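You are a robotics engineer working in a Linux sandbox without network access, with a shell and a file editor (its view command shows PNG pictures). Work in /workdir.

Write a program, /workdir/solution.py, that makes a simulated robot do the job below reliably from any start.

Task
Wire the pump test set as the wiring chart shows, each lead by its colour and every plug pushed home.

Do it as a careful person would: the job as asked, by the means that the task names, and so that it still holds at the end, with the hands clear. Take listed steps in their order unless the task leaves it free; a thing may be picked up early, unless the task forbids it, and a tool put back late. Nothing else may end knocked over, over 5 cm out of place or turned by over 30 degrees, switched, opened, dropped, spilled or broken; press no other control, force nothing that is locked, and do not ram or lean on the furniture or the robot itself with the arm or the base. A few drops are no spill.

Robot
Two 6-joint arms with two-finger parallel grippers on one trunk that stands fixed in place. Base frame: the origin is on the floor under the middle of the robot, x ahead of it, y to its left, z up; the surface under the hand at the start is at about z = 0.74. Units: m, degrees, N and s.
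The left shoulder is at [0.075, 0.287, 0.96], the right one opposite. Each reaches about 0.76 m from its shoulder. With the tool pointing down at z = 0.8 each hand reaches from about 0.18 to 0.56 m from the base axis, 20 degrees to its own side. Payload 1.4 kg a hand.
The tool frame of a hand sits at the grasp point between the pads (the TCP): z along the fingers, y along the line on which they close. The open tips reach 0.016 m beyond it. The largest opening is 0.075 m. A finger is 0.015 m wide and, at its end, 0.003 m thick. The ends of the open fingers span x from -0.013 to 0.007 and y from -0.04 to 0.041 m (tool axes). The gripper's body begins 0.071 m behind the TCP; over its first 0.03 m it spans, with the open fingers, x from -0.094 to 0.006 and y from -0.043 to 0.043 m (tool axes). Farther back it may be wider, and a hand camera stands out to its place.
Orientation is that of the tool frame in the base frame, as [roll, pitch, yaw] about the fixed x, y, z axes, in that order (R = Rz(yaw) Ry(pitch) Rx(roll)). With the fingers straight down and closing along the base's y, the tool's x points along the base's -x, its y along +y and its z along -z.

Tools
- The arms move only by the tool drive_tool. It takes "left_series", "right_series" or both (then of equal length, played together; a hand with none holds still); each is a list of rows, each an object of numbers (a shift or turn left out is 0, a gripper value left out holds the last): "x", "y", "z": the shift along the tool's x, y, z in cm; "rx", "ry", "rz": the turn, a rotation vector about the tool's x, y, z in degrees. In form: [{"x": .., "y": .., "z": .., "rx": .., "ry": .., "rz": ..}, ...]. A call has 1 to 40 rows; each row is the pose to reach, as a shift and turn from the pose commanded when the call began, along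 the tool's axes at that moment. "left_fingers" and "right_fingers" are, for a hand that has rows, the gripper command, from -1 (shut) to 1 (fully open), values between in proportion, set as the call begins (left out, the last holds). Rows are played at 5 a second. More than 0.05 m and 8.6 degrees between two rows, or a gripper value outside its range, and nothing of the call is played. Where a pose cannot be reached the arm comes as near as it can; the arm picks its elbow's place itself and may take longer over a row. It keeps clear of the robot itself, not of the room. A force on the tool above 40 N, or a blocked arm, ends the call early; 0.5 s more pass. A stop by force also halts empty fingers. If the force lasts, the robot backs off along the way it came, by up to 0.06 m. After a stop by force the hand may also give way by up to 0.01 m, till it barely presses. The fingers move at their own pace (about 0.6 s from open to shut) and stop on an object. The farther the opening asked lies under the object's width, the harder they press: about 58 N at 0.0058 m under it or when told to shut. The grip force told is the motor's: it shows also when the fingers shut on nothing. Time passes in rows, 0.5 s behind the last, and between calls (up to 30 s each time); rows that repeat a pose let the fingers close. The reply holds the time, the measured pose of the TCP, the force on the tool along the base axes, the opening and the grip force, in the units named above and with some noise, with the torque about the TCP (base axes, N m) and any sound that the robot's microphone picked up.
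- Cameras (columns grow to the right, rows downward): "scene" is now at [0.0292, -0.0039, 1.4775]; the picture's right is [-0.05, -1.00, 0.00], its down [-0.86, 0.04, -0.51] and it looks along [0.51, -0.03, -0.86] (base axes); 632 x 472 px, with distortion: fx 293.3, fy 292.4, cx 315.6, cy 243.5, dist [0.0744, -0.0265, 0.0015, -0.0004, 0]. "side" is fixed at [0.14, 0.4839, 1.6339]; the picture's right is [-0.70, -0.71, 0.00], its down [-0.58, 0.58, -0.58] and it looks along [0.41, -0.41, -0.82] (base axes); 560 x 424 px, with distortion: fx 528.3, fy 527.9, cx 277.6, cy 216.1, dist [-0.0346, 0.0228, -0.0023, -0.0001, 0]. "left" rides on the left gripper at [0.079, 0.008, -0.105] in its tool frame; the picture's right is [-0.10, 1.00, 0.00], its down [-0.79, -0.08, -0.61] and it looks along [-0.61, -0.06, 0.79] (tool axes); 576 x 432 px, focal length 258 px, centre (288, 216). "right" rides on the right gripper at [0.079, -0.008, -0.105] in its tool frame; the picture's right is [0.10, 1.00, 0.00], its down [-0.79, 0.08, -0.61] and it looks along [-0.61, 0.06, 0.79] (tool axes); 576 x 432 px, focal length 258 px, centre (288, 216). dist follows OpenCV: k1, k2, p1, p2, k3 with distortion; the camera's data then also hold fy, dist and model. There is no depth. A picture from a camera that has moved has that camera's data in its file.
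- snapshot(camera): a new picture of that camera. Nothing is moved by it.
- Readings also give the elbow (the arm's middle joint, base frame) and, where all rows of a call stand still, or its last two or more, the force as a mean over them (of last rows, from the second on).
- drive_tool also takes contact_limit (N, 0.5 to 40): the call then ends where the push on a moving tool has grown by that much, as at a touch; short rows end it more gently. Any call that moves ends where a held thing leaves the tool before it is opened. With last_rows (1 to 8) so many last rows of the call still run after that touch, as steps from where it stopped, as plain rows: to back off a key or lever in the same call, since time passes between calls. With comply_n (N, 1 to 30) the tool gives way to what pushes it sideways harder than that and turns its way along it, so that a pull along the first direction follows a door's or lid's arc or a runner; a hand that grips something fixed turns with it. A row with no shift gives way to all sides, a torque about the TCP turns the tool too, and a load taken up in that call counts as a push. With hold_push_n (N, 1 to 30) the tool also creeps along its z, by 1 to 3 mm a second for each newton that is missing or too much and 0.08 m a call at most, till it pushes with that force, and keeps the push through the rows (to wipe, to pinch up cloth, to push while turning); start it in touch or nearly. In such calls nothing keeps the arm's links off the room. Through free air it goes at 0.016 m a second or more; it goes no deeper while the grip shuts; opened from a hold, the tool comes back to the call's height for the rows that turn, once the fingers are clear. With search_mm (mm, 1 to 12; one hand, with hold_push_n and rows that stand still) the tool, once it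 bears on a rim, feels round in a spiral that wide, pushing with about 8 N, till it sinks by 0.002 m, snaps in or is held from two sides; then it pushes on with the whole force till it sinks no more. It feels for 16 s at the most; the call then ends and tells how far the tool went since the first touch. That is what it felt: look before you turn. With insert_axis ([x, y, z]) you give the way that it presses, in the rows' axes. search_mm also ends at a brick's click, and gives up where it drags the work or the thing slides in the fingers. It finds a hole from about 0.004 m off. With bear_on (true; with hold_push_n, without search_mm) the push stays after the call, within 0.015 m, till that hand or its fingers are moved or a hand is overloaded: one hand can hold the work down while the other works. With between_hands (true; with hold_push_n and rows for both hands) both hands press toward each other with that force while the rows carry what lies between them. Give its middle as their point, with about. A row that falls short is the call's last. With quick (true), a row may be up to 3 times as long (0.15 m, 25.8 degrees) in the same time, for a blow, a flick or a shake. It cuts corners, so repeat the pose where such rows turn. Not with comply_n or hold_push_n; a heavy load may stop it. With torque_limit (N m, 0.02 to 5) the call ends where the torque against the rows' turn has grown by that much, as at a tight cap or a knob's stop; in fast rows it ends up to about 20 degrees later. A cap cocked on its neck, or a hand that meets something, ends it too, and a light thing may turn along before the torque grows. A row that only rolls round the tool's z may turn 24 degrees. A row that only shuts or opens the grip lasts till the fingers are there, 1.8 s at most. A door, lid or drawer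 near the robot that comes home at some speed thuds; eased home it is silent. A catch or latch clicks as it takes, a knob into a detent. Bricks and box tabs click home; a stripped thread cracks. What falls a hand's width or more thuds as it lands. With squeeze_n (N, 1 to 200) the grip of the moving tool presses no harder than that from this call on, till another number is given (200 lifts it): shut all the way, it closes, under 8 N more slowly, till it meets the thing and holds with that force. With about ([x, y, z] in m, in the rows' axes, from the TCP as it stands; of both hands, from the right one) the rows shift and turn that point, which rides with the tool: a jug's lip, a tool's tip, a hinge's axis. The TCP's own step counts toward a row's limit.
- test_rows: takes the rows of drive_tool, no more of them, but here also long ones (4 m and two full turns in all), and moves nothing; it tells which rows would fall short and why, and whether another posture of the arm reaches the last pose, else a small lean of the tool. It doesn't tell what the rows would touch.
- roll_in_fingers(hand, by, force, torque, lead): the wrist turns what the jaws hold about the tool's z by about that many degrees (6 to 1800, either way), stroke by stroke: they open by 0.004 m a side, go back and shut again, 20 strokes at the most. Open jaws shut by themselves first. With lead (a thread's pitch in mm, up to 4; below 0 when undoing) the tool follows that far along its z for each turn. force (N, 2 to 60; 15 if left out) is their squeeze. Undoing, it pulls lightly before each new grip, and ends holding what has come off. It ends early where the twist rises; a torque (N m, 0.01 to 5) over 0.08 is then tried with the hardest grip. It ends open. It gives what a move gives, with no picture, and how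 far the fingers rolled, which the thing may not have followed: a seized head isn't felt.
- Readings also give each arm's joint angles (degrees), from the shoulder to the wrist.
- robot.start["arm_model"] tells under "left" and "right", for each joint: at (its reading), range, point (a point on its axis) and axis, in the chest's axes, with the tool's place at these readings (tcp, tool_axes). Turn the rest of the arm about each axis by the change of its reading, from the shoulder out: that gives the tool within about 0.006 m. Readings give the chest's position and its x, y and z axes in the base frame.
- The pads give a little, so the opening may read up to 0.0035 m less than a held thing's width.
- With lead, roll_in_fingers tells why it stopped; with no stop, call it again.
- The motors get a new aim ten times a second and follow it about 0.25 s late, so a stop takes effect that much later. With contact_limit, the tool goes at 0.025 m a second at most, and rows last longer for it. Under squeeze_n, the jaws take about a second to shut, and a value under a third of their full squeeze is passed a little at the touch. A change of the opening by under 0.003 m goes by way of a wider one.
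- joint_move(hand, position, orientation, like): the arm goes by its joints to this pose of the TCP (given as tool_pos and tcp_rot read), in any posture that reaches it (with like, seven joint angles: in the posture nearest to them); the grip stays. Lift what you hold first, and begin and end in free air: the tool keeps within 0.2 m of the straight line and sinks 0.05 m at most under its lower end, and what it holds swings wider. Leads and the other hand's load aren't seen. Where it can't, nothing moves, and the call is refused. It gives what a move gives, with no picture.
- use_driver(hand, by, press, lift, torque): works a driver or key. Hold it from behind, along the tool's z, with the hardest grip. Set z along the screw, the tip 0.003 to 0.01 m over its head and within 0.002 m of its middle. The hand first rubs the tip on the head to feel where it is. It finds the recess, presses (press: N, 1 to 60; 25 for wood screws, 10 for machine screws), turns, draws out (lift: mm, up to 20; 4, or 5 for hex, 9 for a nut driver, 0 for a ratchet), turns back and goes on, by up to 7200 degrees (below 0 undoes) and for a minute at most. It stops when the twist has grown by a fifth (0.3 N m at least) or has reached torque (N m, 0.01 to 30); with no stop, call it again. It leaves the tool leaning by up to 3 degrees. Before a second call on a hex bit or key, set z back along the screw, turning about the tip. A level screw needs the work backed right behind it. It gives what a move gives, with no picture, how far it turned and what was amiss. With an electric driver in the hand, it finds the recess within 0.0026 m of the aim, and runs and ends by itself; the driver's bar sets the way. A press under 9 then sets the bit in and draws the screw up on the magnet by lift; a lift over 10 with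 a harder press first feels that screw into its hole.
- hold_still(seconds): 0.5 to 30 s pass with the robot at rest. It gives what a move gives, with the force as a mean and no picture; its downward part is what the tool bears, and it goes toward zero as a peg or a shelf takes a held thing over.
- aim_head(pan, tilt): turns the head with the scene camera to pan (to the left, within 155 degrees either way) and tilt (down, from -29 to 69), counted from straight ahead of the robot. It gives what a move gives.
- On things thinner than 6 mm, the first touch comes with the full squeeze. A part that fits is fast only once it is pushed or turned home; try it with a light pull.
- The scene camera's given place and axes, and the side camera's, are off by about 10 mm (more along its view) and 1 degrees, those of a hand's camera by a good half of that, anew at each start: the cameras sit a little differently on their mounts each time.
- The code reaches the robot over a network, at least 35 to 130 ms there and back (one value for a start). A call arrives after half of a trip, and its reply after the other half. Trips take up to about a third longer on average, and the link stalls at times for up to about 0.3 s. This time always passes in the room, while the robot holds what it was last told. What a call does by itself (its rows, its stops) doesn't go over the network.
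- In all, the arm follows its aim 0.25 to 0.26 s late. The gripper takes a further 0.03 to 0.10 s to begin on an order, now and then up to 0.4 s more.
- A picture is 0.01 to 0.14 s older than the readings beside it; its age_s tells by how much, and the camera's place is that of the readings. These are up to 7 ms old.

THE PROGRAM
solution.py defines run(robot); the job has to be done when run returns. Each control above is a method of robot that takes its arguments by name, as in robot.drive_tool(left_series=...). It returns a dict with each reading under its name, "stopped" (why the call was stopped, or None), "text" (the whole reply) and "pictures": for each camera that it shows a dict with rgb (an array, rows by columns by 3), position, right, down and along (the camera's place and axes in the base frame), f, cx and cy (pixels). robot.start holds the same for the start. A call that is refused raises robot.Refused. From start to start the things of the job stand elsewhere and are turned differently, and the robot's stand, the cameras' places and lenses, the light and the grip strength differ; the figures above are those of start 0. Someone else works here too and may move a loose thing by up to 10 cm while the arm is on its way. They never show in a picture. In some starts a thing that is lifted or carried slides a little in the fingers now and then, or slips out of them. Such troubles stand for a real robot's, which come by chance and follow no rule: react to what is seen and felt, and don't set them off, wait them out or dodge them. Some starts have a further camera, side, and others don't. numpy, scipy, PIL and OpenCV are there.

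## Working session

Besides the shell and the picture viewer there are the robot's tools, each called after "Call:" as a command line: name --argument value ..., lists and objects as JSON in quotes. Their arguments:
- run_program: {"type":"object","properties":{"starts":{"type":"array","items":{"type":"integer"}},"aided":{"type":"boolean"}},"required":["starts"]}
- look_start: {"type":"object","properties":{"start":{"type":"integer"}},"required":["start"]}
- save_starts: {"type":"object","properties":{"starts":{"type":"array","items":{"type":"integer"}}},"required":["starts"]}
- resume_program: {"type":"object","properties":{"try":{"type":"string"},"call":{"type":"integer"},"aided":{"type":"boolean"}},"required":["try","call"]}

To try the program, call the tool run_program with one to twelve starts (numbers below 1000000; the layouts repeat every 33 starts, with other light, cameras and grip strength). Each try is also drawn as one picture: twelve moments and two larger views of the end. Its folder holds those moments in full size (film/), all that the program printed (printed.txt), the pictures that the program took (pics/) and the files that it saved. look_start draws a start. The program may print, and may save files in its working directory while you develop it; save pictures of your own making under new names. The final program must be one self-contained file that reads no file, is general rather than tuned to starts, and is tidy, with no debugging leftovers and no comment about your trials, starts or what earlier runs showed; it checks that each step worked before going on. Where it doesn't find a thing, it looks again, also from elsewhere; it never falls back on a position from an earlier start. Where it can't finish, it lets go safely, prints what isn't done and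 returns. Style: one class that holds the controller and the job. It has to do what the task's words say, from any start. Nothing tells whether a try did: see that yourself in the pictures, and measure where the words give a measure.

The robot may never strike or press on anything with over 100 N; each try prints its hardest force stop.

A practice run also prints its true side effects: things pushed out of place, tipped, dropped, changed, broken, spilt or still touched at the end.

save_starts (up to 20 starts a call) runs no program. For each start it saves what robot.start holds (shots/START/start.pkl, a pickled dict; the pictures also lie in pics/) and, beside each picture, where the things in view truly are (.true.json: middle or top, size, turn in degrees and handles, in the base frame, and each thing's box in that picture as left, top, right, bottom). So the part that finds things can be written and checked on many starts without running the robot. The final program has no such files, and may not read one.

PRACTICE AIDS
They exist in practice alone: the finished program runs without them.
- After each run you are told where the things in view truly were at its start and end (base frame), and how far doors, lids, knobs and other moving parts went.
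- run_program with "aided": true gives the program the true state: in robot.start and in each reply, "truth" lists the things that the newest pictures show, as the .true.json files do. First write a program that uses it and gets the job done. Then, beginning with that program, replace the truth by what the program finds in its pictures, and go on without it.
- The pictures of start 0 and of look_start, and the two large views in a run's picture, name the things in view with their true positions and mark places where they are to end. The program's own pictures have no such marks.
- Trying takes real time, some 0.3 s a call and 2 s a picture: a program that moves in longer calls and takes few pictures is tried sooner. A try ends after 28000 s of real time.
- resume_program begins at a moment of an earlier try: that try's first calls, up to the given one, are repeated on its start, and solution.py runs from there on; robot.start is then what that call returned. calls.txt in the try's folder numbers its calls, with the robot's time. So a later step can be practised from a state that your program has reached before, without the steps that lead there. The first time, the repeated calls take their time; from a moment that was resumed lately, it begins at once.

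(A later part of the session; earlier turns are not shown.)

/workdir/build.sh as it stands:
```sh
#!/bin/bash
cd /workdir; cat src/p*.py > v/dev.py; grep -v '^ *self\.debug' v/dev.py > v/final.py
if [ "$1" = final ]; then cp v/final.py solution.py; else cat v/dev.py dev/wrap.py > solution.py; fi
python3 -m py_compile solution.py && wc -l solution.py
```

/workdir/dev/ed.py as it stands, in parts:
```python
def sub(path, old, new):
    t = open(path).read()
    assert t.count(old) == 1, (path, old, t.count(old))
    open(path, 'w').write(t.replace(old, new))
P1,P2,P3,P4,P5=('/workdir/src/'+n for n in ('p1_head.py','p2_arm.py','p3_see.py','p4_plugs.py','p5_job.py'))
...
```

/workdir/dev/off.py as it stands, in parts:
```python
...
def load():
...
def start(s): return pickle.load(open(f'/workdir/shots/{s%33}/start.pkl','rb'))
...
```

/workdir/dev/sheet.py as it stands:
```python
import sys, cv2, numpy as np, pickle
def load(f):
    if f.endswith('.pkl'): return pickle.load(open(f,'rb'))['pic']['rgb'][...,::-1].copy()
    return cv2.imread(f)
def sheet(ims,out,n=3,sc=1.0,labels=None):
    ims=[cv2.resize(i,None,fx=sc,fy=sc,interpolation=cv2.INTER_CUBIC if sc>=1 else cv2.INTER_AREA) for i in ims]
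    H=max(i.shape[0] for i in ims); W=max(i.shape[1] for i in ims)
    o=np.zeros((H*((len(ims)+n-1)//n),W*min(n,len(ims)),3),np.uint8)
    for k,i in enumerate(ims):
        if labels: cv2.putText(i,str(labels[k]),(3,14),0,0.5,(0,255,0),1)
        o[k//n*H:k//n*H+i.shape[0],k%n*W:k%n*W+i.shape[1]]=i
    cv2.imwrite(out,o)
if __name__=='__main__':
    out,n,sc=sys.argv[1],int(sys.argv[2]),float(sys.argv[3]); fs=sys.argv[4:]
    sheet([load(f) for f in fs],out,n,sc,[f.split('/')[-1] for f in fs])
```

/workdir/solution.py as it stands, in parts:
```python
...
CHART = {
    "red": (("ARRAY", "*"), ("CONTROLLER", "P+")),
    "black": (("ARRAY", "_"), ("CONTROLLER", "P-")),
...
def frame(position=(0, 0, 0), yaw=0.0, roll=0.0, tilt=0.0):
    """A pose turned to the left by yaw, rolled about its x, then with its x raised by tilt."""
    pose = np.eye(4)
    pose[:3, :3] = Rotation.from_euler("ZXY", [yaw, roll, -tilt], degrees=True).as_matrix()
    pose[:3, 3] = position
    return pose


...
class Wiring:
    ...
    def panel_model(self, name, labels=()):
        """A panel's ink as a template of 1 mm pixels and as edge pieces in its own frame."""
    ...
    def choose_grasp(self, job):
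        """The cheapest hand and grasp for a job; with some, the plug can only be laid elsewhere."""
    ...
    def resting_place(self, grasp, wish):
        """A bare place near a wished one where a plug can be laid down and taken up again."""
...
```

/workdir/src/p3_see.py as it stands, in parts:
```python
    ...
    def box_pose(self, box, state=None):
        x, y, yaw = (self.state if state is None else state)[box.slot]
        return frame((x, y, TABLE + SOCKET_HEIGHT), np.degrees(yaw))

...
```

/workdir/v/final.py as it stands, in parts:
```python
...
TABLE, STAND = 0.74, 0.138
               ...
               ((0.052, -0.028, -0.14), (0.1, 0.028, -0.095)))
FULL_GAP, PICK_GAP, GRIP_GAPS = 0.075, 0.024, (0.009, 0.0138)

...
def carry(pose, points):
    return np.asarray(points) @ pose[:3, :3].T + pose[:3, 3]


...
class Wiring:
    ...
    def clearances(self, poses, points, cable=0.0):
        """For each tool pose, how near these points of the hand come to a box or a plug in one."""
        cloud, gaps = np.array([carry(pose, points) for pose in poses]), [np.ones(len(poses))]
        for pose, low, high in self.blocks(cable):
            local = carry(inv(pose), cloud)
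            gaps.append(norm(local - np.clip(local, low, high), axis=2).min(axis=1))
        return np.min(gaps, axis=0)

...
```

View /workdir/v/a.png

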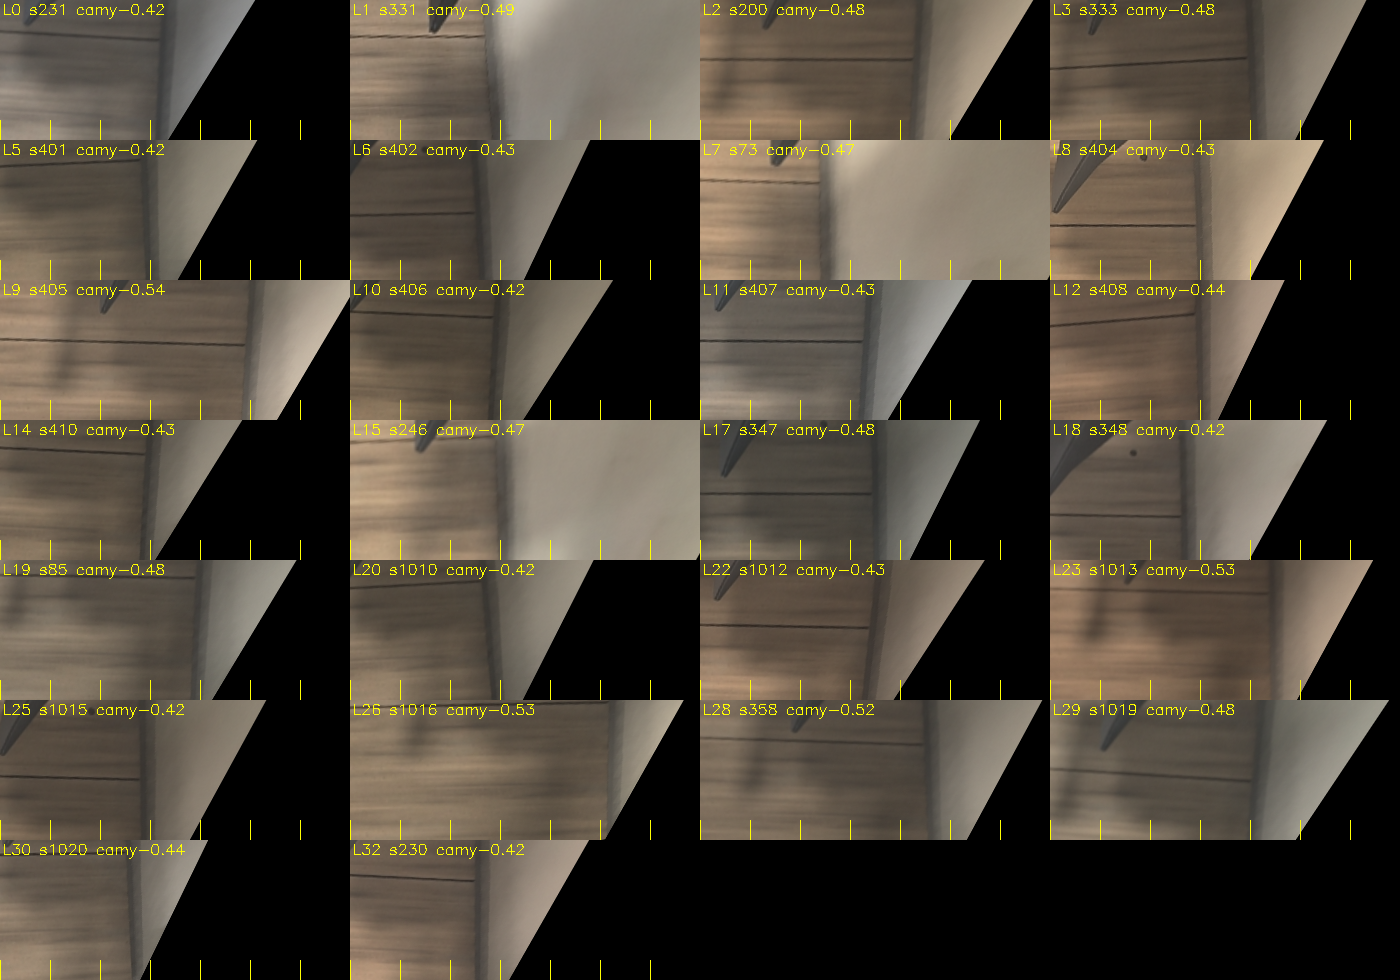

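```bash
cd /workdir; grep -l "something outside" runs/*/printed.txt runs/*/log.txt; grep -h -B3 -A2 "something outside" runs/*/log.txt | cut -c1-330 | tail -40; grep -c "passed its limit" runs/0[34]*/log.txt | grep -v ":0"; cat dev/off.py | head -50
```

```text
runs/014_start0/printed.txt
runs/045_start1015/printed.txt
runs/040_start348/log.txt
416 t551      see 416 [375.9 5.6 737.9 y88.9 p1.3] in tool [-11.3   5.7  33.4] 0.52 0.81 brown
416 t551      landed [ 4.6 -5.   9.6] shift [-1.7  1.9] tips 0.7426 [2.6, -7.0, 33.6]
417 t552      !! stopped in row 1 (right hand): the arm was blocked (hand on something  None [-1.3, -2.3, 5.8]
417 t552   >> Setback: the right hand met something (stopped in row 1 (right hand): the arm was blocked (hand on something outside); the commanded pose is now the measured one).
418 t553      !! stopped in row 1 (right hand): the held thing left the tool; the comma None [-0.6, -3.0, 5.7]
418 t553   >> Setback: the right hand met something (stopped in row 1 (right hand): the held thing left the tool; the commanded pose is now the measured one).
runs/031_start18/log.txt:2
runs/031_start19/log.txt:3
runs/031_start23/log.txt:1
runs/033_start39/log.txt:1
runs/034_start74/log.txt:1
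runs/034_start75/log.txt:1
runs/039_start207/log.txt:1
runs/039_start256/log.txt:2
runs/040_start341/log.txt:1
runs/040_start347/log.txt:2
runs/040_start348/log.txt:2
runs/041_start353/log.txt:1
runs/041_start356/log.txt:7
runs/041_start358/log.txt:1
runs/044_start356/log.txt:1
runs/044_start402/log.txt:1
runs/044_start403/log.txt:2
runs/044_start410/log.txt:1
"""offline harness"""
import sys,glob,pickle,time,re,os,types; sys.path.insert(0,'/workdir/dev')
import numpy as np, cv2
from sheet import sheet
np.set_printoptions(precision=4,suppress=True,linewidth=170)
def load():
    code=''.join(open(p).read() for p in sorted(glob.glob('/workdir/src/p*.py')))
    open('/workdir/v/gen.py','w').write(code)
    g={}; exec(compile(code,'/workdir/v/gen.py','exec'),g)
    class W(g['Wiring']):
        def __init__(s,st): super().__init__(types.SimpleNamespace(start=st))
        def view(s,f):
            d=pickle.load(open(f,'rb')); h=os.path.basename(f).split('_')[1]; s.reply=d['read']
            v=s.make_view(h,d['pic'],s.gap(h)); v.truth=d['snap'].get('truth'); return v
    g['W']=W; return g
def start(s): return pickle.load(open(f'/workdir/shots/{s%33}/start.pkl','rb'))
def overlay(v,dbg,box=None,sc=3,gam=0.7):
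    px,n,r,found,vis,sw=dbg
    if box is None:
        lo=np.clip(px.min(0)-12,0,[560,420]).astype(int); hi=np.clip(px.max(0)+12,lo+8,[576,432]).astype(int); box=(*lo,*hi)
    im=np.clip((v.rgb[...,::-1]/255)**gam*270,0,255).astype(np.uint8)
    z=cv2.resize(im[box[1]:box[3],box[0]:box[2]],None,fx=sc,fy=sc,interpolation=cv2.INTER_CUBIC)
    for p,nn,rr,f,vv in zip(px,n,r,found,vis):
        q=tuple(((p-box[:2]+.5)*sc).astype(int)); 
        cv2.circle(z,q,1,(0,255,0) if f and abs(rr)<.9 else (0,0,255) if vv else (255,128,0),-1)
    return z
def runview(w,run,n):
    d=pickle.load(open(f'/workdir/runs/{run}/m{n:03d}.pickle','rb')); h=d['hand']; w.reply=d['read']; w.state=d['state']; w.arms[h].mount=d['mount']
    ms=sorted(glob.glob(f'/workdir/runs/{run}/m*.pickle'),key=lambda f:int(os.path.basename(f)[1:-7])); k=[int(os.path.basename(f)[1:-7]) for f in ms].index(n)
    ps=sorted([f for f in glob.glob(f'/workdir/runs/{run}/pics/*.png') if re.search(r'/0*[1-9]\d*_(left|right)',f)],key=lambda f:int(os.path.basename(f).split('_')[0]))
    assert h in ps[k]; pic=dict(d['pic'],rgb=cv2.imread(ps[k])[...,::-1].copy())
    v=w.make_view(h,pic,w.gap(h)); v.truth=d['truth']; v.stage=d['stage']; return v
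```

```bash
cd /workdir; python3 - <<'E'
import cv2,numpy as np
a=cv2.imread('runs/045_start1015/pics/000_scene.png');b=cv2.imread('runs/045_start1015/pics/000_side.png')
b=cv2.resize(b,(int(b.shape[1]*a.shape[0]/b.shape[0]),a.shape[0]))
cv2.imwrite('v/a.png',np.hstack([a,b]))
E
```

```text
(no output)
```

View /workdir/v/a.png

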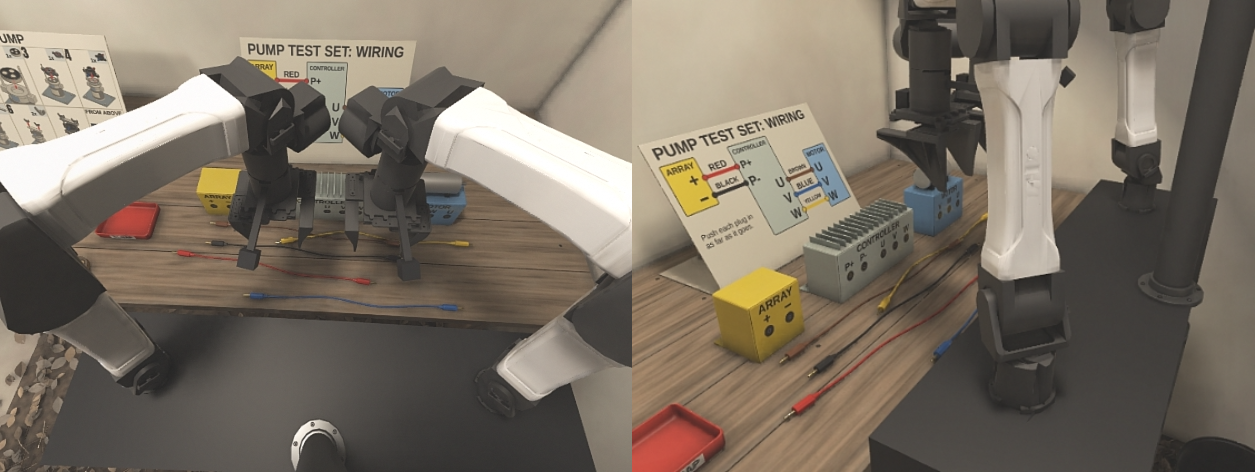

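```bash
cd /workdir; grep -h -B1 -A1 "passed its limit" runs/044*/log.txt runs/041_start35[38]/log.txt runs/040*/log.txt runs/039*/log.txt| cut -c1-170; cd dev; python3 - <<'E'
from off import *
g=load(); w=g['W'](start(1015)); a=w.arms['right']
print(g['carry'](np.linalg.inv(a.tool),a.points)); print(a.axes@a.tool[:3,:3])
E
```

```text
357 t461      depth 24 12.7 [-0.7] [1.6, -3.8, -1.2] [(0.494, -0.04, 0.783, 94)]
358 t463      !! stopped in row 9 (left hand): the force on the tool passed its limit a snap [-2.8, 2.2, -2.1]
358 t463      depth 27 17.1 [0.4] [-2.8, 2.2, -2.1] [(0.498, -0.04, 0.786, 88)]
--
831 t1028      see 831 [348.8 407.9 747.6 y61.6 p-1.2] in tool [-5.  -0.4 41.9] 0.64 0.95 black
834 t1032      !! stopped in row 1 (left hand): the force on the tool passed its limit a None [-1.0, 0.5, 0.3]
835 t1032      see 835 [348.8 406.9 747.9 y62.1 p-0.0] in tool [-20.5  -0.2  25.4] 0.68 0.80 black
--
606 t792      depth 27 11.0 [0.8] [-3.9, 0.9, -1.9] [(0.496, 0.249, 0.784, 92)]
607 t794      !! stopped in row 7 (left hand): the force on the tool passed its limit a None [-1.9, -0.1, -0.9]
607 t794      depth 30 10.6 [0.4] [-1.9, -0.1, -0.9] [(0.496, 0.249, 0.784, 92)]
608 t796      !! stopped in row 7 (left hand): the force on the tool passed its limit a None [-2.9, 0.6, -1.6]
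608 t796      depth 30 10.8 [0.5] [-2.9, 0.6, -1.6] [(0.496, 0.249, 0.784, 92)]
--
619 t792      depth felt 8.4 [-0.3 -0.7] [-0.6, -0.3, 0.0] [(0.492, -0.218, 0.784, 93)]
620 t794      !! stopped in row 9 (right hand): the force on the tool passed its limit  snap [-1.1, 0.0, -1.5]
620 t794      depth 24 14.1 [3.2] [-1.1, 0.0, -1.5] [(0.498, -0.218, 0.786, 88)]
--
589 t711      depth 24 15.8 [-2.1] [4.5, -3.5, -1.5] [(0.493, -0.001, 0.785, 90)]
590 t713      !! stopped in row 9 (left hand): the force on the tool passed its limit a None [-3.3, 1.7, -1.7]
590 t713      depth 27 15.6 [-2.2] [-3.3, 1.7, -1.7] [(0.492, 0.0, 0.786, 87)]
--
216 t257   laid [449.5 -539.7 746.3 y-90.0 p-0.0] wish [501.4 -539.7 0.0 y-90.0 p-0.0]
217 t258      !! stopped in row 1 (right hand): the force on the tool passed its limit  None [2.4, -0.6, -1.4]
219 t260   done 0
--
653 t805      see 653 [277.9 454.8 743.3 y81.5 p0.8] in tool [-8.7  5.6 45.6] 0.61 0.98 red
655 t808      !! stopped in row 3 (left hand): the force on the tool passed its limit a None [0.4, -0.6, 2.0]
656 t808      see 656 [277.8 453.4 745.9 y80.8 p1.6] in tool [-17.9   6.1  27.3] 0.57 0.95 red
--
416 t560      landed [ 1.4  2.8 -0.2] shift [-1.  -1.4] tips 0.7418 [-1.6, 3.1, 10.6]
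417 t561      !! stopped in row 1 (right hand): the force on the tool passed its limit  None [-0.4, -0.8, 0.3]
417 t561      gap 0.0118 57.1
--
572 t759      see 572 [260.6 408.2 746.2 y88.3 p2.2] in tool [-3.7  2.9 39.6] 0.65 0.93 red
574 t762      !! stopped in row 3 (left hand): the force on the tool passed its limit a None [-0.4, 0.3, 0.4]
575 t762      see 575 [261.3 406.0 746.8 y87.0 p-0.0] in tool [-17.9  -2.8  25.9] 0.58 0.90 red
--
387 t524      settle 6 4.0 [-0.   0.5  0.1]
388 t525      !! stopped in row 3 (right hand): the force on the tool passed its limit  None [-2.3, -5.3, 10.0]
389 t525      see 389 [391.4 13.5 741.9 y84.3 p-1.9] in tool [-4.8  2.6 55.5] 0.54 0.98 brown
--
841 t1043      depth 24 16.5 [-0.3] [-3.7, 4.1, -1.3] [(0.448, -0.04, 0.786, 88)]
842 t1046      !! stopped in row 11 (left hand): the force on the tool passed its limit  None [-3.8, 2.9, -2.9]
842 t1046      depth 27 16.7 [-0.8] [-3.8, 2.9, -2.9] [(0.448, -0.04, 0.786, 87)]
--
833 t1093      landed [ 4.1 -1.   1.5] shift [-2.2  0.9] tips 0.7433 [-3.0, -5.4, 14.1]
839 t1099      !! stopped in row 1 (right hand): the force on the tool passed its limit  None [-0.9, -0.7, 0.7]
840 t1099      see 840 [233.8 -71.2 749.2 y78.6 p-0.7] in tool [-16.3  -1.2  24.5] 0.68 0.99 blue
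--
353 t463      landed [2.4 1.9 1.1] shift [-0.9  0.1] tips 0.7414 [-1.1, -0.1, 6.4]
354 t465      !! stopped in row 1 (right hand): the force on the tool passed its limit  None [4.1, 1.1, -0.8]
354 t465      gap 0.0127 6.8
--
710 t900      see 710 [266.2 -386.7 747.7 y-83.1 p-0.4] in tool [-5.1 -2.2 42.4] 0.60 0.91 blue
713 t904      !! stopped in row 1 (right hand): the force on the tool passed its limit  None [-1.7, 0.0, 1.0]
714 t904      see 714 [267.1 -385.4 748.4 y-82.0 p0.8] in tool [-18.6   1.6  24.5] 0.64 0.84 blue
[[ 0.2351 -0.1447  0.0868]
 [ 0.2175 -0.1354  0.0458]
 [ 0.1791 -0.1148 -0.2145]
 [-0.044   0.0002 -0.2403]
 [-0.0792  0.0181 -0.1663]
 [-0.044  -0.     -0.131 ]]
[[ 0.0038  0.0009 -1.    ]
 [ 0.4582  0.8888  0.0025]
 [ 0.4582  0.8888  0.0025]
 [ 0.4582  0.8888  0.0025]
 [ 0.8888 -0.4582 -0.    ]
 [-0.      0.      1.    ]]
```

```bash
cd /workdir; cat dev/wrap.py dev/ed.py; grep -n "STAND" src/*
```

```text
# ======================= development logging =======================
import pickle, time, os
class Cap(BaseException): pass
np.set_printoptions(precision=4, suppress=True, linewidth=200)
_Base = Wiring
def _p(T): return f"[{T[0,3]*1e3:.1f} {T[1,3]*1e3:.1f} {T[2,3]*1e3:.1f} y{heading(T):.1f} p{np.degrees(np.arcsin(T[2,0])):.1f}]"
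class Wiring(_Base):
    def __init__(s, robot):
        s.f = open('log.txt', 'w'); s.n = 0; s.calls = 0; s.stage = ''
        super().__init__(robot)
    def log(s, *a): print(f"{s.calls:3d} t{s.reply['time_s']:.0f}", *a, file=s.f, flush=True)
    def __setattr__(s, k, v):
        object.__setattr__(s, k, v)
        if k in ('debug4', 'debug7'):
            view, r = v; plug = k == 'debug4'
            s.log('     see' if plug else '     pan', s.n, None if r.pose is None else _p(r.pose), 'in tool', None if r.pose is None else ((inv(view.tool) @ r.pose)[:3, 3] * 1000).round(1), f'{r.sharp:.2f} {r.tinted:.2f} {s.colour_of(view, r.pose)}' if plug else f'{r.clear:.2f}')
            if plug:
                m = s.plug_marks(view, r.pose[None]); px = m.pixels[0]; ok = np.sum(sample(view.grain, m.pixels) * m.grain, 2)[0] > .3; vis = sample(view.free, m.pixels)[0] > .5
            else:
                px, n, rr, found, vis, sw = s.debug; ok = found & (np.abs(rr) < .9)
            lo = np.clip(px.min(0) - 25, 0, [560, 420]).astype(int); hi = np.clip(px.max(0) + 25, lo + 8, [576, 432]).astype(int)
            sc = min(2.5, 300 / max(hi - lo)); im = np.clip((view.rgb[..., ::-1] / 255) ** .7 * 270, 0, 255).astype(np.uint8)
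            z = cv2.resize(im[lo[1]:hi[1], lo[0]:hi[0]], None, fx=sc, fy=sc, interpolation=cv2.INTER_CUBIC)
            for p, f, vv in zip(px, ok, vis):
                cv2.circle(z, tuple(((p - lo + .5) * sc).astype(int).tolist()), 0, (255, 128, 0) if not vv else (0, 255, 0) if f else (0, 0, 255), -1)
            cv2.imwrite(f"{'o' if plug else 'p'}{s.n:03d}.png", z)
        if k == 'debug8': s.log('  inspect', *v)
        if k == 'debug5': s.log('     landed', (v[0] * 1000).round(1), 'shift', (v[1] * 1000).round(1), 'tips', round(s.fingertip_level(s.pose(s.hand), s.gap(s.hand)), 4), s.reply[s.hand + '_force'])
        if k == 'debug6': s.log('     depth', v[0], round(v[1] * 1000, 1), (v[2] * 1000).round(1), s.reply[s.hand + '_force'], [(*t[:3], t[4]) for t in s.true(s.stage, True)])
    def true(s, colour, held=False, r=None):
        t = [t for t in (r or s.reply).get('truth') or [] if t['name'] == colour + ' plug']
        if held: t = sorted(t, key=lambda t: norm(t['centre'] - s.pose(s.hand)[:3, 3]))[:1]
        return [(*t['centre'], t['yaw'], t['tilt']) for t in t]
    def play(s, hand, steps, **o):
        if s.calls > 1500: raise Cap
        super().play(hand, steps, **o); s.calls += 1; r = s.reply
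        if r['stopped'] or r.get('heard'): s.log('     !!', (r['stopped'] or '')[:70], r.get('heard'), r[hand + '_force'])
        if 'reach' in r['text'] or 'short' in r['text']: s.log('     text', [l[:150] for l in r['text'].split(chr(10)) if 'reach' in l or 'short' in l])
        if hand + '_fingers' in o and r[hand + '_finger_force'] > 5: s.log('     gap', r[hand + '_finger_gap'], r[hand + '_finger_force'])
    def settle(s, hand, target, tol, point=(0, 0, 0)):
        c = s.calls; super().settle(hand, target, tol, point); e = inv(s.pose(hand)) @ target
        if s.calls - c > 5: s.log('     settle', s.calls - c, round(norm(carry(e, point) - point) * 1000, 1), np.degrees(untwist(e)[3:]).round(1))
    def look(s, hand):
        r = s.robot.snapshot(camera=hand); s.calls += 1; s.n = s.calls; pic = r['pictures'][hand]
        pickle.dump(dict(pic={k: v for k, v in pic.items() if k != 'rgb'}, read={k: v for k, v in s.reply.items() if k not in ('pictures', 'truth', 'arm_model')}, truth=r.get('truth'),
                         state=s.state, mount=s.arms[hand].mount, hand=hand, stage=s.stage), open(f'm{s.n:03d}.pickle', 'wb'))
        return s.make_view(hand, pic, s.gap(hand))
    def survey(s, *a, **k):
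        s.stage = 'survey'; c = s.calls; old = list(s.plugs); super().survey(*a, **k)
        if s.calls > c: s.log('survey', s.calls - c, *[f'{p.colour}[{p.pose[0,3]*1e3:.0f} {p.pose[1,3]*1e3:.0f} y{heading(p.pose):.0f}]{p.clear:.2f}' for p in s.plugs if not any(p is o for o in old)])
    def find_boxes(s):
        super().find_boxes(); s.log('boxes', s.state[12:], [b.labels for b in s.boxes.values()])
    def carry_out(s, job):
        s.robot.snapshot(camera='scene'); s.calls += 1
        g = job.grasp; s.hand = g.hand; s.stage = job.plug.colour
        s.log('JOB', job.name, _p(job.plug.pose), *((job.socket.box.name[:4], job.socket.label) if job.socket else ()), g.hand, 'direct' if g.direct else 'lay', f'turn={g.turn} tilt={g.tilt} lean={g.lean} roll={g.roll} cost={g.cost:.0f}')
        super().carry_out(job)
    def clear_hand(s, hand):
        super().clear_hand(hand); s.log('  done', sum(x.done for x in s.sockets))
    def look_down(s, *a):
        v = super().look_down(*a); return v
    def pull_apart(s, hand):
        s.log('HOLD', hand); super().pull_apart(hand); s.log('RELEASE', hand); s.hand = hand
    def reseat(s, k):
        s.log('RESEAT', k.colour, k.box.name, k.out); s.stage = k.colour; s.hand = min((*s.insertion_roll(h, k), h) for h in HANDS)[2]; super().reseat(k)
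    def approach(s, p, g):
        r = super().approach(p, g)
        if not r: s.log('  >> Setback: the', p.colour, 'plug is not as planned')
        return r
    def lay_down(s, g, wish):
        r = super().lay_down(g, wish); s.log('  laid', _p(r), 'wish', _p(wish)); return r
_print = print
def run(robot):
    w = Wiring(robot)
    def print_(*a, **k):
        if 'file' in k or not str(a[0]).startswith('Setback'): _print(*a, **k)
        if 'file' not in k: w.log('  >>', *a)
    globals()['print'] = print_
    try: w.work()
    except Cap: _print('CAP')
    finally:
        _print('calls', w.calls, 'done', sum(x.done for x in w.sockets), 'cpu', round(time.process_time()))
        robot.snapshot(camera='scene')
def sub(path, old, new):
    t = open(path).read()
    assert t.count(old) == 1, (path, old, t.count(old))
    open(path, 'w').write(t.replace(old, new))
P1,P2,P3,P4,P5=('/workdir/src/'+n for n in ('p1_head.py','p2_arm.py','p3_see.py','p4_plugs.py','p5_job.py'))
WR='/workdir/dev/wrap.py'
src/p1_head.py:20:TABLE, STAND = 0.74, 0.138
src/p5_job.py:138:        room = min(self.clearances(poses, points).min(), carry(pose, points)[:, 0].min() - STAND)
```

```bash
cd /workdir/dev; python3 - <<'E'
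from ed import *
sub(P1,'''TABLE, STAND = 0.74, 0.138
''','''TABLE, STAND = 0.74, 0.138
# How far to the right of the motor an arm may go and still clear the wall at the bench's end.
WALL = 0.365
''')
sub(P1,'''FULL_GAP, PICK_GAP''','''# The wrist behind them, as the ends of its axis and the room that it needs round that.
WRIST, WRIST_RADIUS = ((-0.044, 0, -0.12), (-0.044, 0, -0.24)), 0.07
FULL_GAP, PICK_GAP''')
sub(P2,'''        """For each tool pose, how near these points of the hand come to a box or a plug in one."""
        cloud, gaps = np.array([carry(pose, points) for pose in poses]), [np.ones(len(poses))]
''','''        """For each tool pose, how near the hand comes to the wall, a box or a plug in one."""
        cloud, gaps = np.array([carry(pose, points) for pose in poses]), [np.ones(len(poses))]
        if "MOTOR" in self.boxes:
            wall = self.box_pose(self.boxes["MOTOR"])[1, 3] - WALL
            gaps.append(cloud[..., 1].min(axis=1) - wall)
            gaps.append([carry(pose, WRIST)[:, 1].min() - WRIST_RADIUS - wall for pose in poses])
''')
E
cat > w2.py <<'E'
from off import *
g=load(); w=g['W'](start(1015)); R=g['Record']; frame=g['frame']
import inspect
E
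grep -n "def box_pose" -A6 ../src/p3_see.py; grep -n "self.boxes\[name\] =" -B4 -A4 ../src/p3_see.py
```

```text
207:    def box_pose(self, box, state=None):
208-        x, y, yaw = (self.state if state is None else state)[box.slot]
209-        return frame((x, y, TABLE + SOCKET_HEIGHT), np.degrees(yaw))
210-
211-    def spot_panel(self, view, box):
212-        """A known panel's pose and covariance as this view shows it, or None."""
213-        pose, steps = self.box_pose(box), np.linspace(-1, 1, 5)
200-        pose, _, share = self.fit_panel(view, model, pose, doubt(15, (3, 3, 8)))
201-        labels, lead = self.read_labels(view, name, pose)
202-        self.debug2 = score, share, lead, labels, pose
203-        if share > 0.85 and lead > 0.1:
204:            box = self.boxes[name] = self.panel_model(name, labels)
205-            self.state[box.slot[:2]] = pose[:2, 3]
206-
207-    def box_pose(self, box, state=None):
208-        x, y, yaw = (self.state if state is None else state)[box.slot]
```

```bash
cd /workdir/dev; cat > w2.py <<'E'
from off import *
g=load(); w=g['W'](start(1015)); R=g['Record']; frame=g['frame']; P=g['PANELS']
c,face=0.01,0.46
for name,y,lab in (("ARRAY",c+0.26,("*","_")),("CONTROLLER",c,P["CONTROLLER"][2]),("MOTOR",c-0.27,("V","W","U"))):
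    b=w.boxes[name]=w.panel_model(name,lab); w.state[b.slot[:2]]=face,y
for colour,ends in g['CHART'].items():
    for name,label in ends:
        b=w.boxes[name]; w.sockets.append(R(colour=colour,box=b,label=label,done=False,out=0,y=P[name][1][list(b.labels).index(label)]))
w.clutter[:]=0
sock=[s for s in w.sockets if s.colour=='yellow' and s.box.name=='MOTOR'][0]
def f(G): return None if not G else (G.hand[0],G.direct,G.turn,G.tilt,G.lean,round(float(G.cost)))
for x in (0.25,0.38):
  for y in (-0.45,-0.5,-0.55,-0.58,-0.61,-0.635):
    for h in (-90,-50,-130,90):
        job=R(plug=R(pose=frame((x,y,0.746),h),colour='yellow'),socket=sock,name='a'); out=[]
        for W in (9,0.365):
            g['WALL']=W; out.append(f(w.choose_grasp(job)))
        if out[0]!=out[1]: print(x,y,h,*out)
for turn,tilt in ((0,37),(0,10),(180,37),(180,10)):
    out=[]
    for W in (9,0.365):
        g['WALL']=W; p=w.resting_place(R(turn=turn,tilt=tilt,hand='right'),frame((0.33,c+0.02-0.481,0),-90))[0]; out.append((p[:2,3],round(g['heading'](p))))
    print(turn,tilt,out)
E
python3 w2.py; cd ..; ./build.sh final;  awk 'length>110' solution.py; grep -c debug solution.py
```

```text
0.25 -0.55 90 ('r', False, 180, 10, 0, 32) ('r', False, 180, 37, 0, 36)
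0.25 -0.58 90 ('r', False, 180, 10, 0, 32) None
0.25 -0.61 -90 ('r', np.True_, 0, 37, 0, 0) ('r', np.True_, 15, 37, -8, 19)
0.25 -0.61 -50 ('r', np.True_, -15, 37, -8, 12) ('r', False, -15, 37, -22, 40)
0.25 -0.61 -130 ('r', np.True_, 0, 37, 0, 0) ('r', False, 0, 37, 22, 35)
0.25 -0.61 90 ('r', False, 180, 10, 0, 32) None
0.25 -0.635 -90 ('r', np.True_, 0, 37, 0, 0) None
0.25 -0.635 -50 ('r', np.True_, -15, 37, -8, 12) None
0.25 -0.635 -130 ('r', np.True_, 0, 37, 0, 0) None
0.25 -0.635 90 ('r', False, 180, 10, 0, 32) None
0.38 -0.55 90 ('r', False, 180, 10, 0, 32) ('r', False, 180, 37, 0, 36)
0.38 -0.58 90 ('r', False, 180, 10, 0, 32) None
0.38 -0.61 -90 ('r', np.True_, 0, 37, 0, 0) ('r', np.True_, 15, 37, -8, 19)
0.38 -0.61 -50 ('r', np.True_, 0, 37, 0, 0) ('r', False, 0, 37, -22, 35)
0.38 -0.61 -130 ('r', np.True_, 0, 37, 0, 0) ('r', False, 0, 37, 22, 35)
0.38 -0.61 90 ('r', False, 180, 10, 0, 32) None
0.38 -0.635 -90 ('r', np.True_, 0, 37, 0, 0) None
0.38 -0.635 -50 ('r', np.True_, 0, 37, 0, 0) None
0.38 -0.635 -130 ('r', np.True_, 0, 37, 0, 0) None
0.38 -0.635 90 ('r', False, 180, 10, 0, 32) None
0 37 [(array([ 0.33 , -0.451]), -90), (array([ 0.33 , -0.451]), -90)]
0 10 [(array([ 0.33 , -0.451]), -90), (array([ 0.33 , -0.451]), -90)]
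180 37 [(array([ 0.34 , -0.451]), -112), (array([ 0.34 , -0.451]), -112)]
180 10 [(array([ 0.33 , -0.451]), -112), (array([ 0.33 , -0.451]), -112)]
1557 solution.py
0
```

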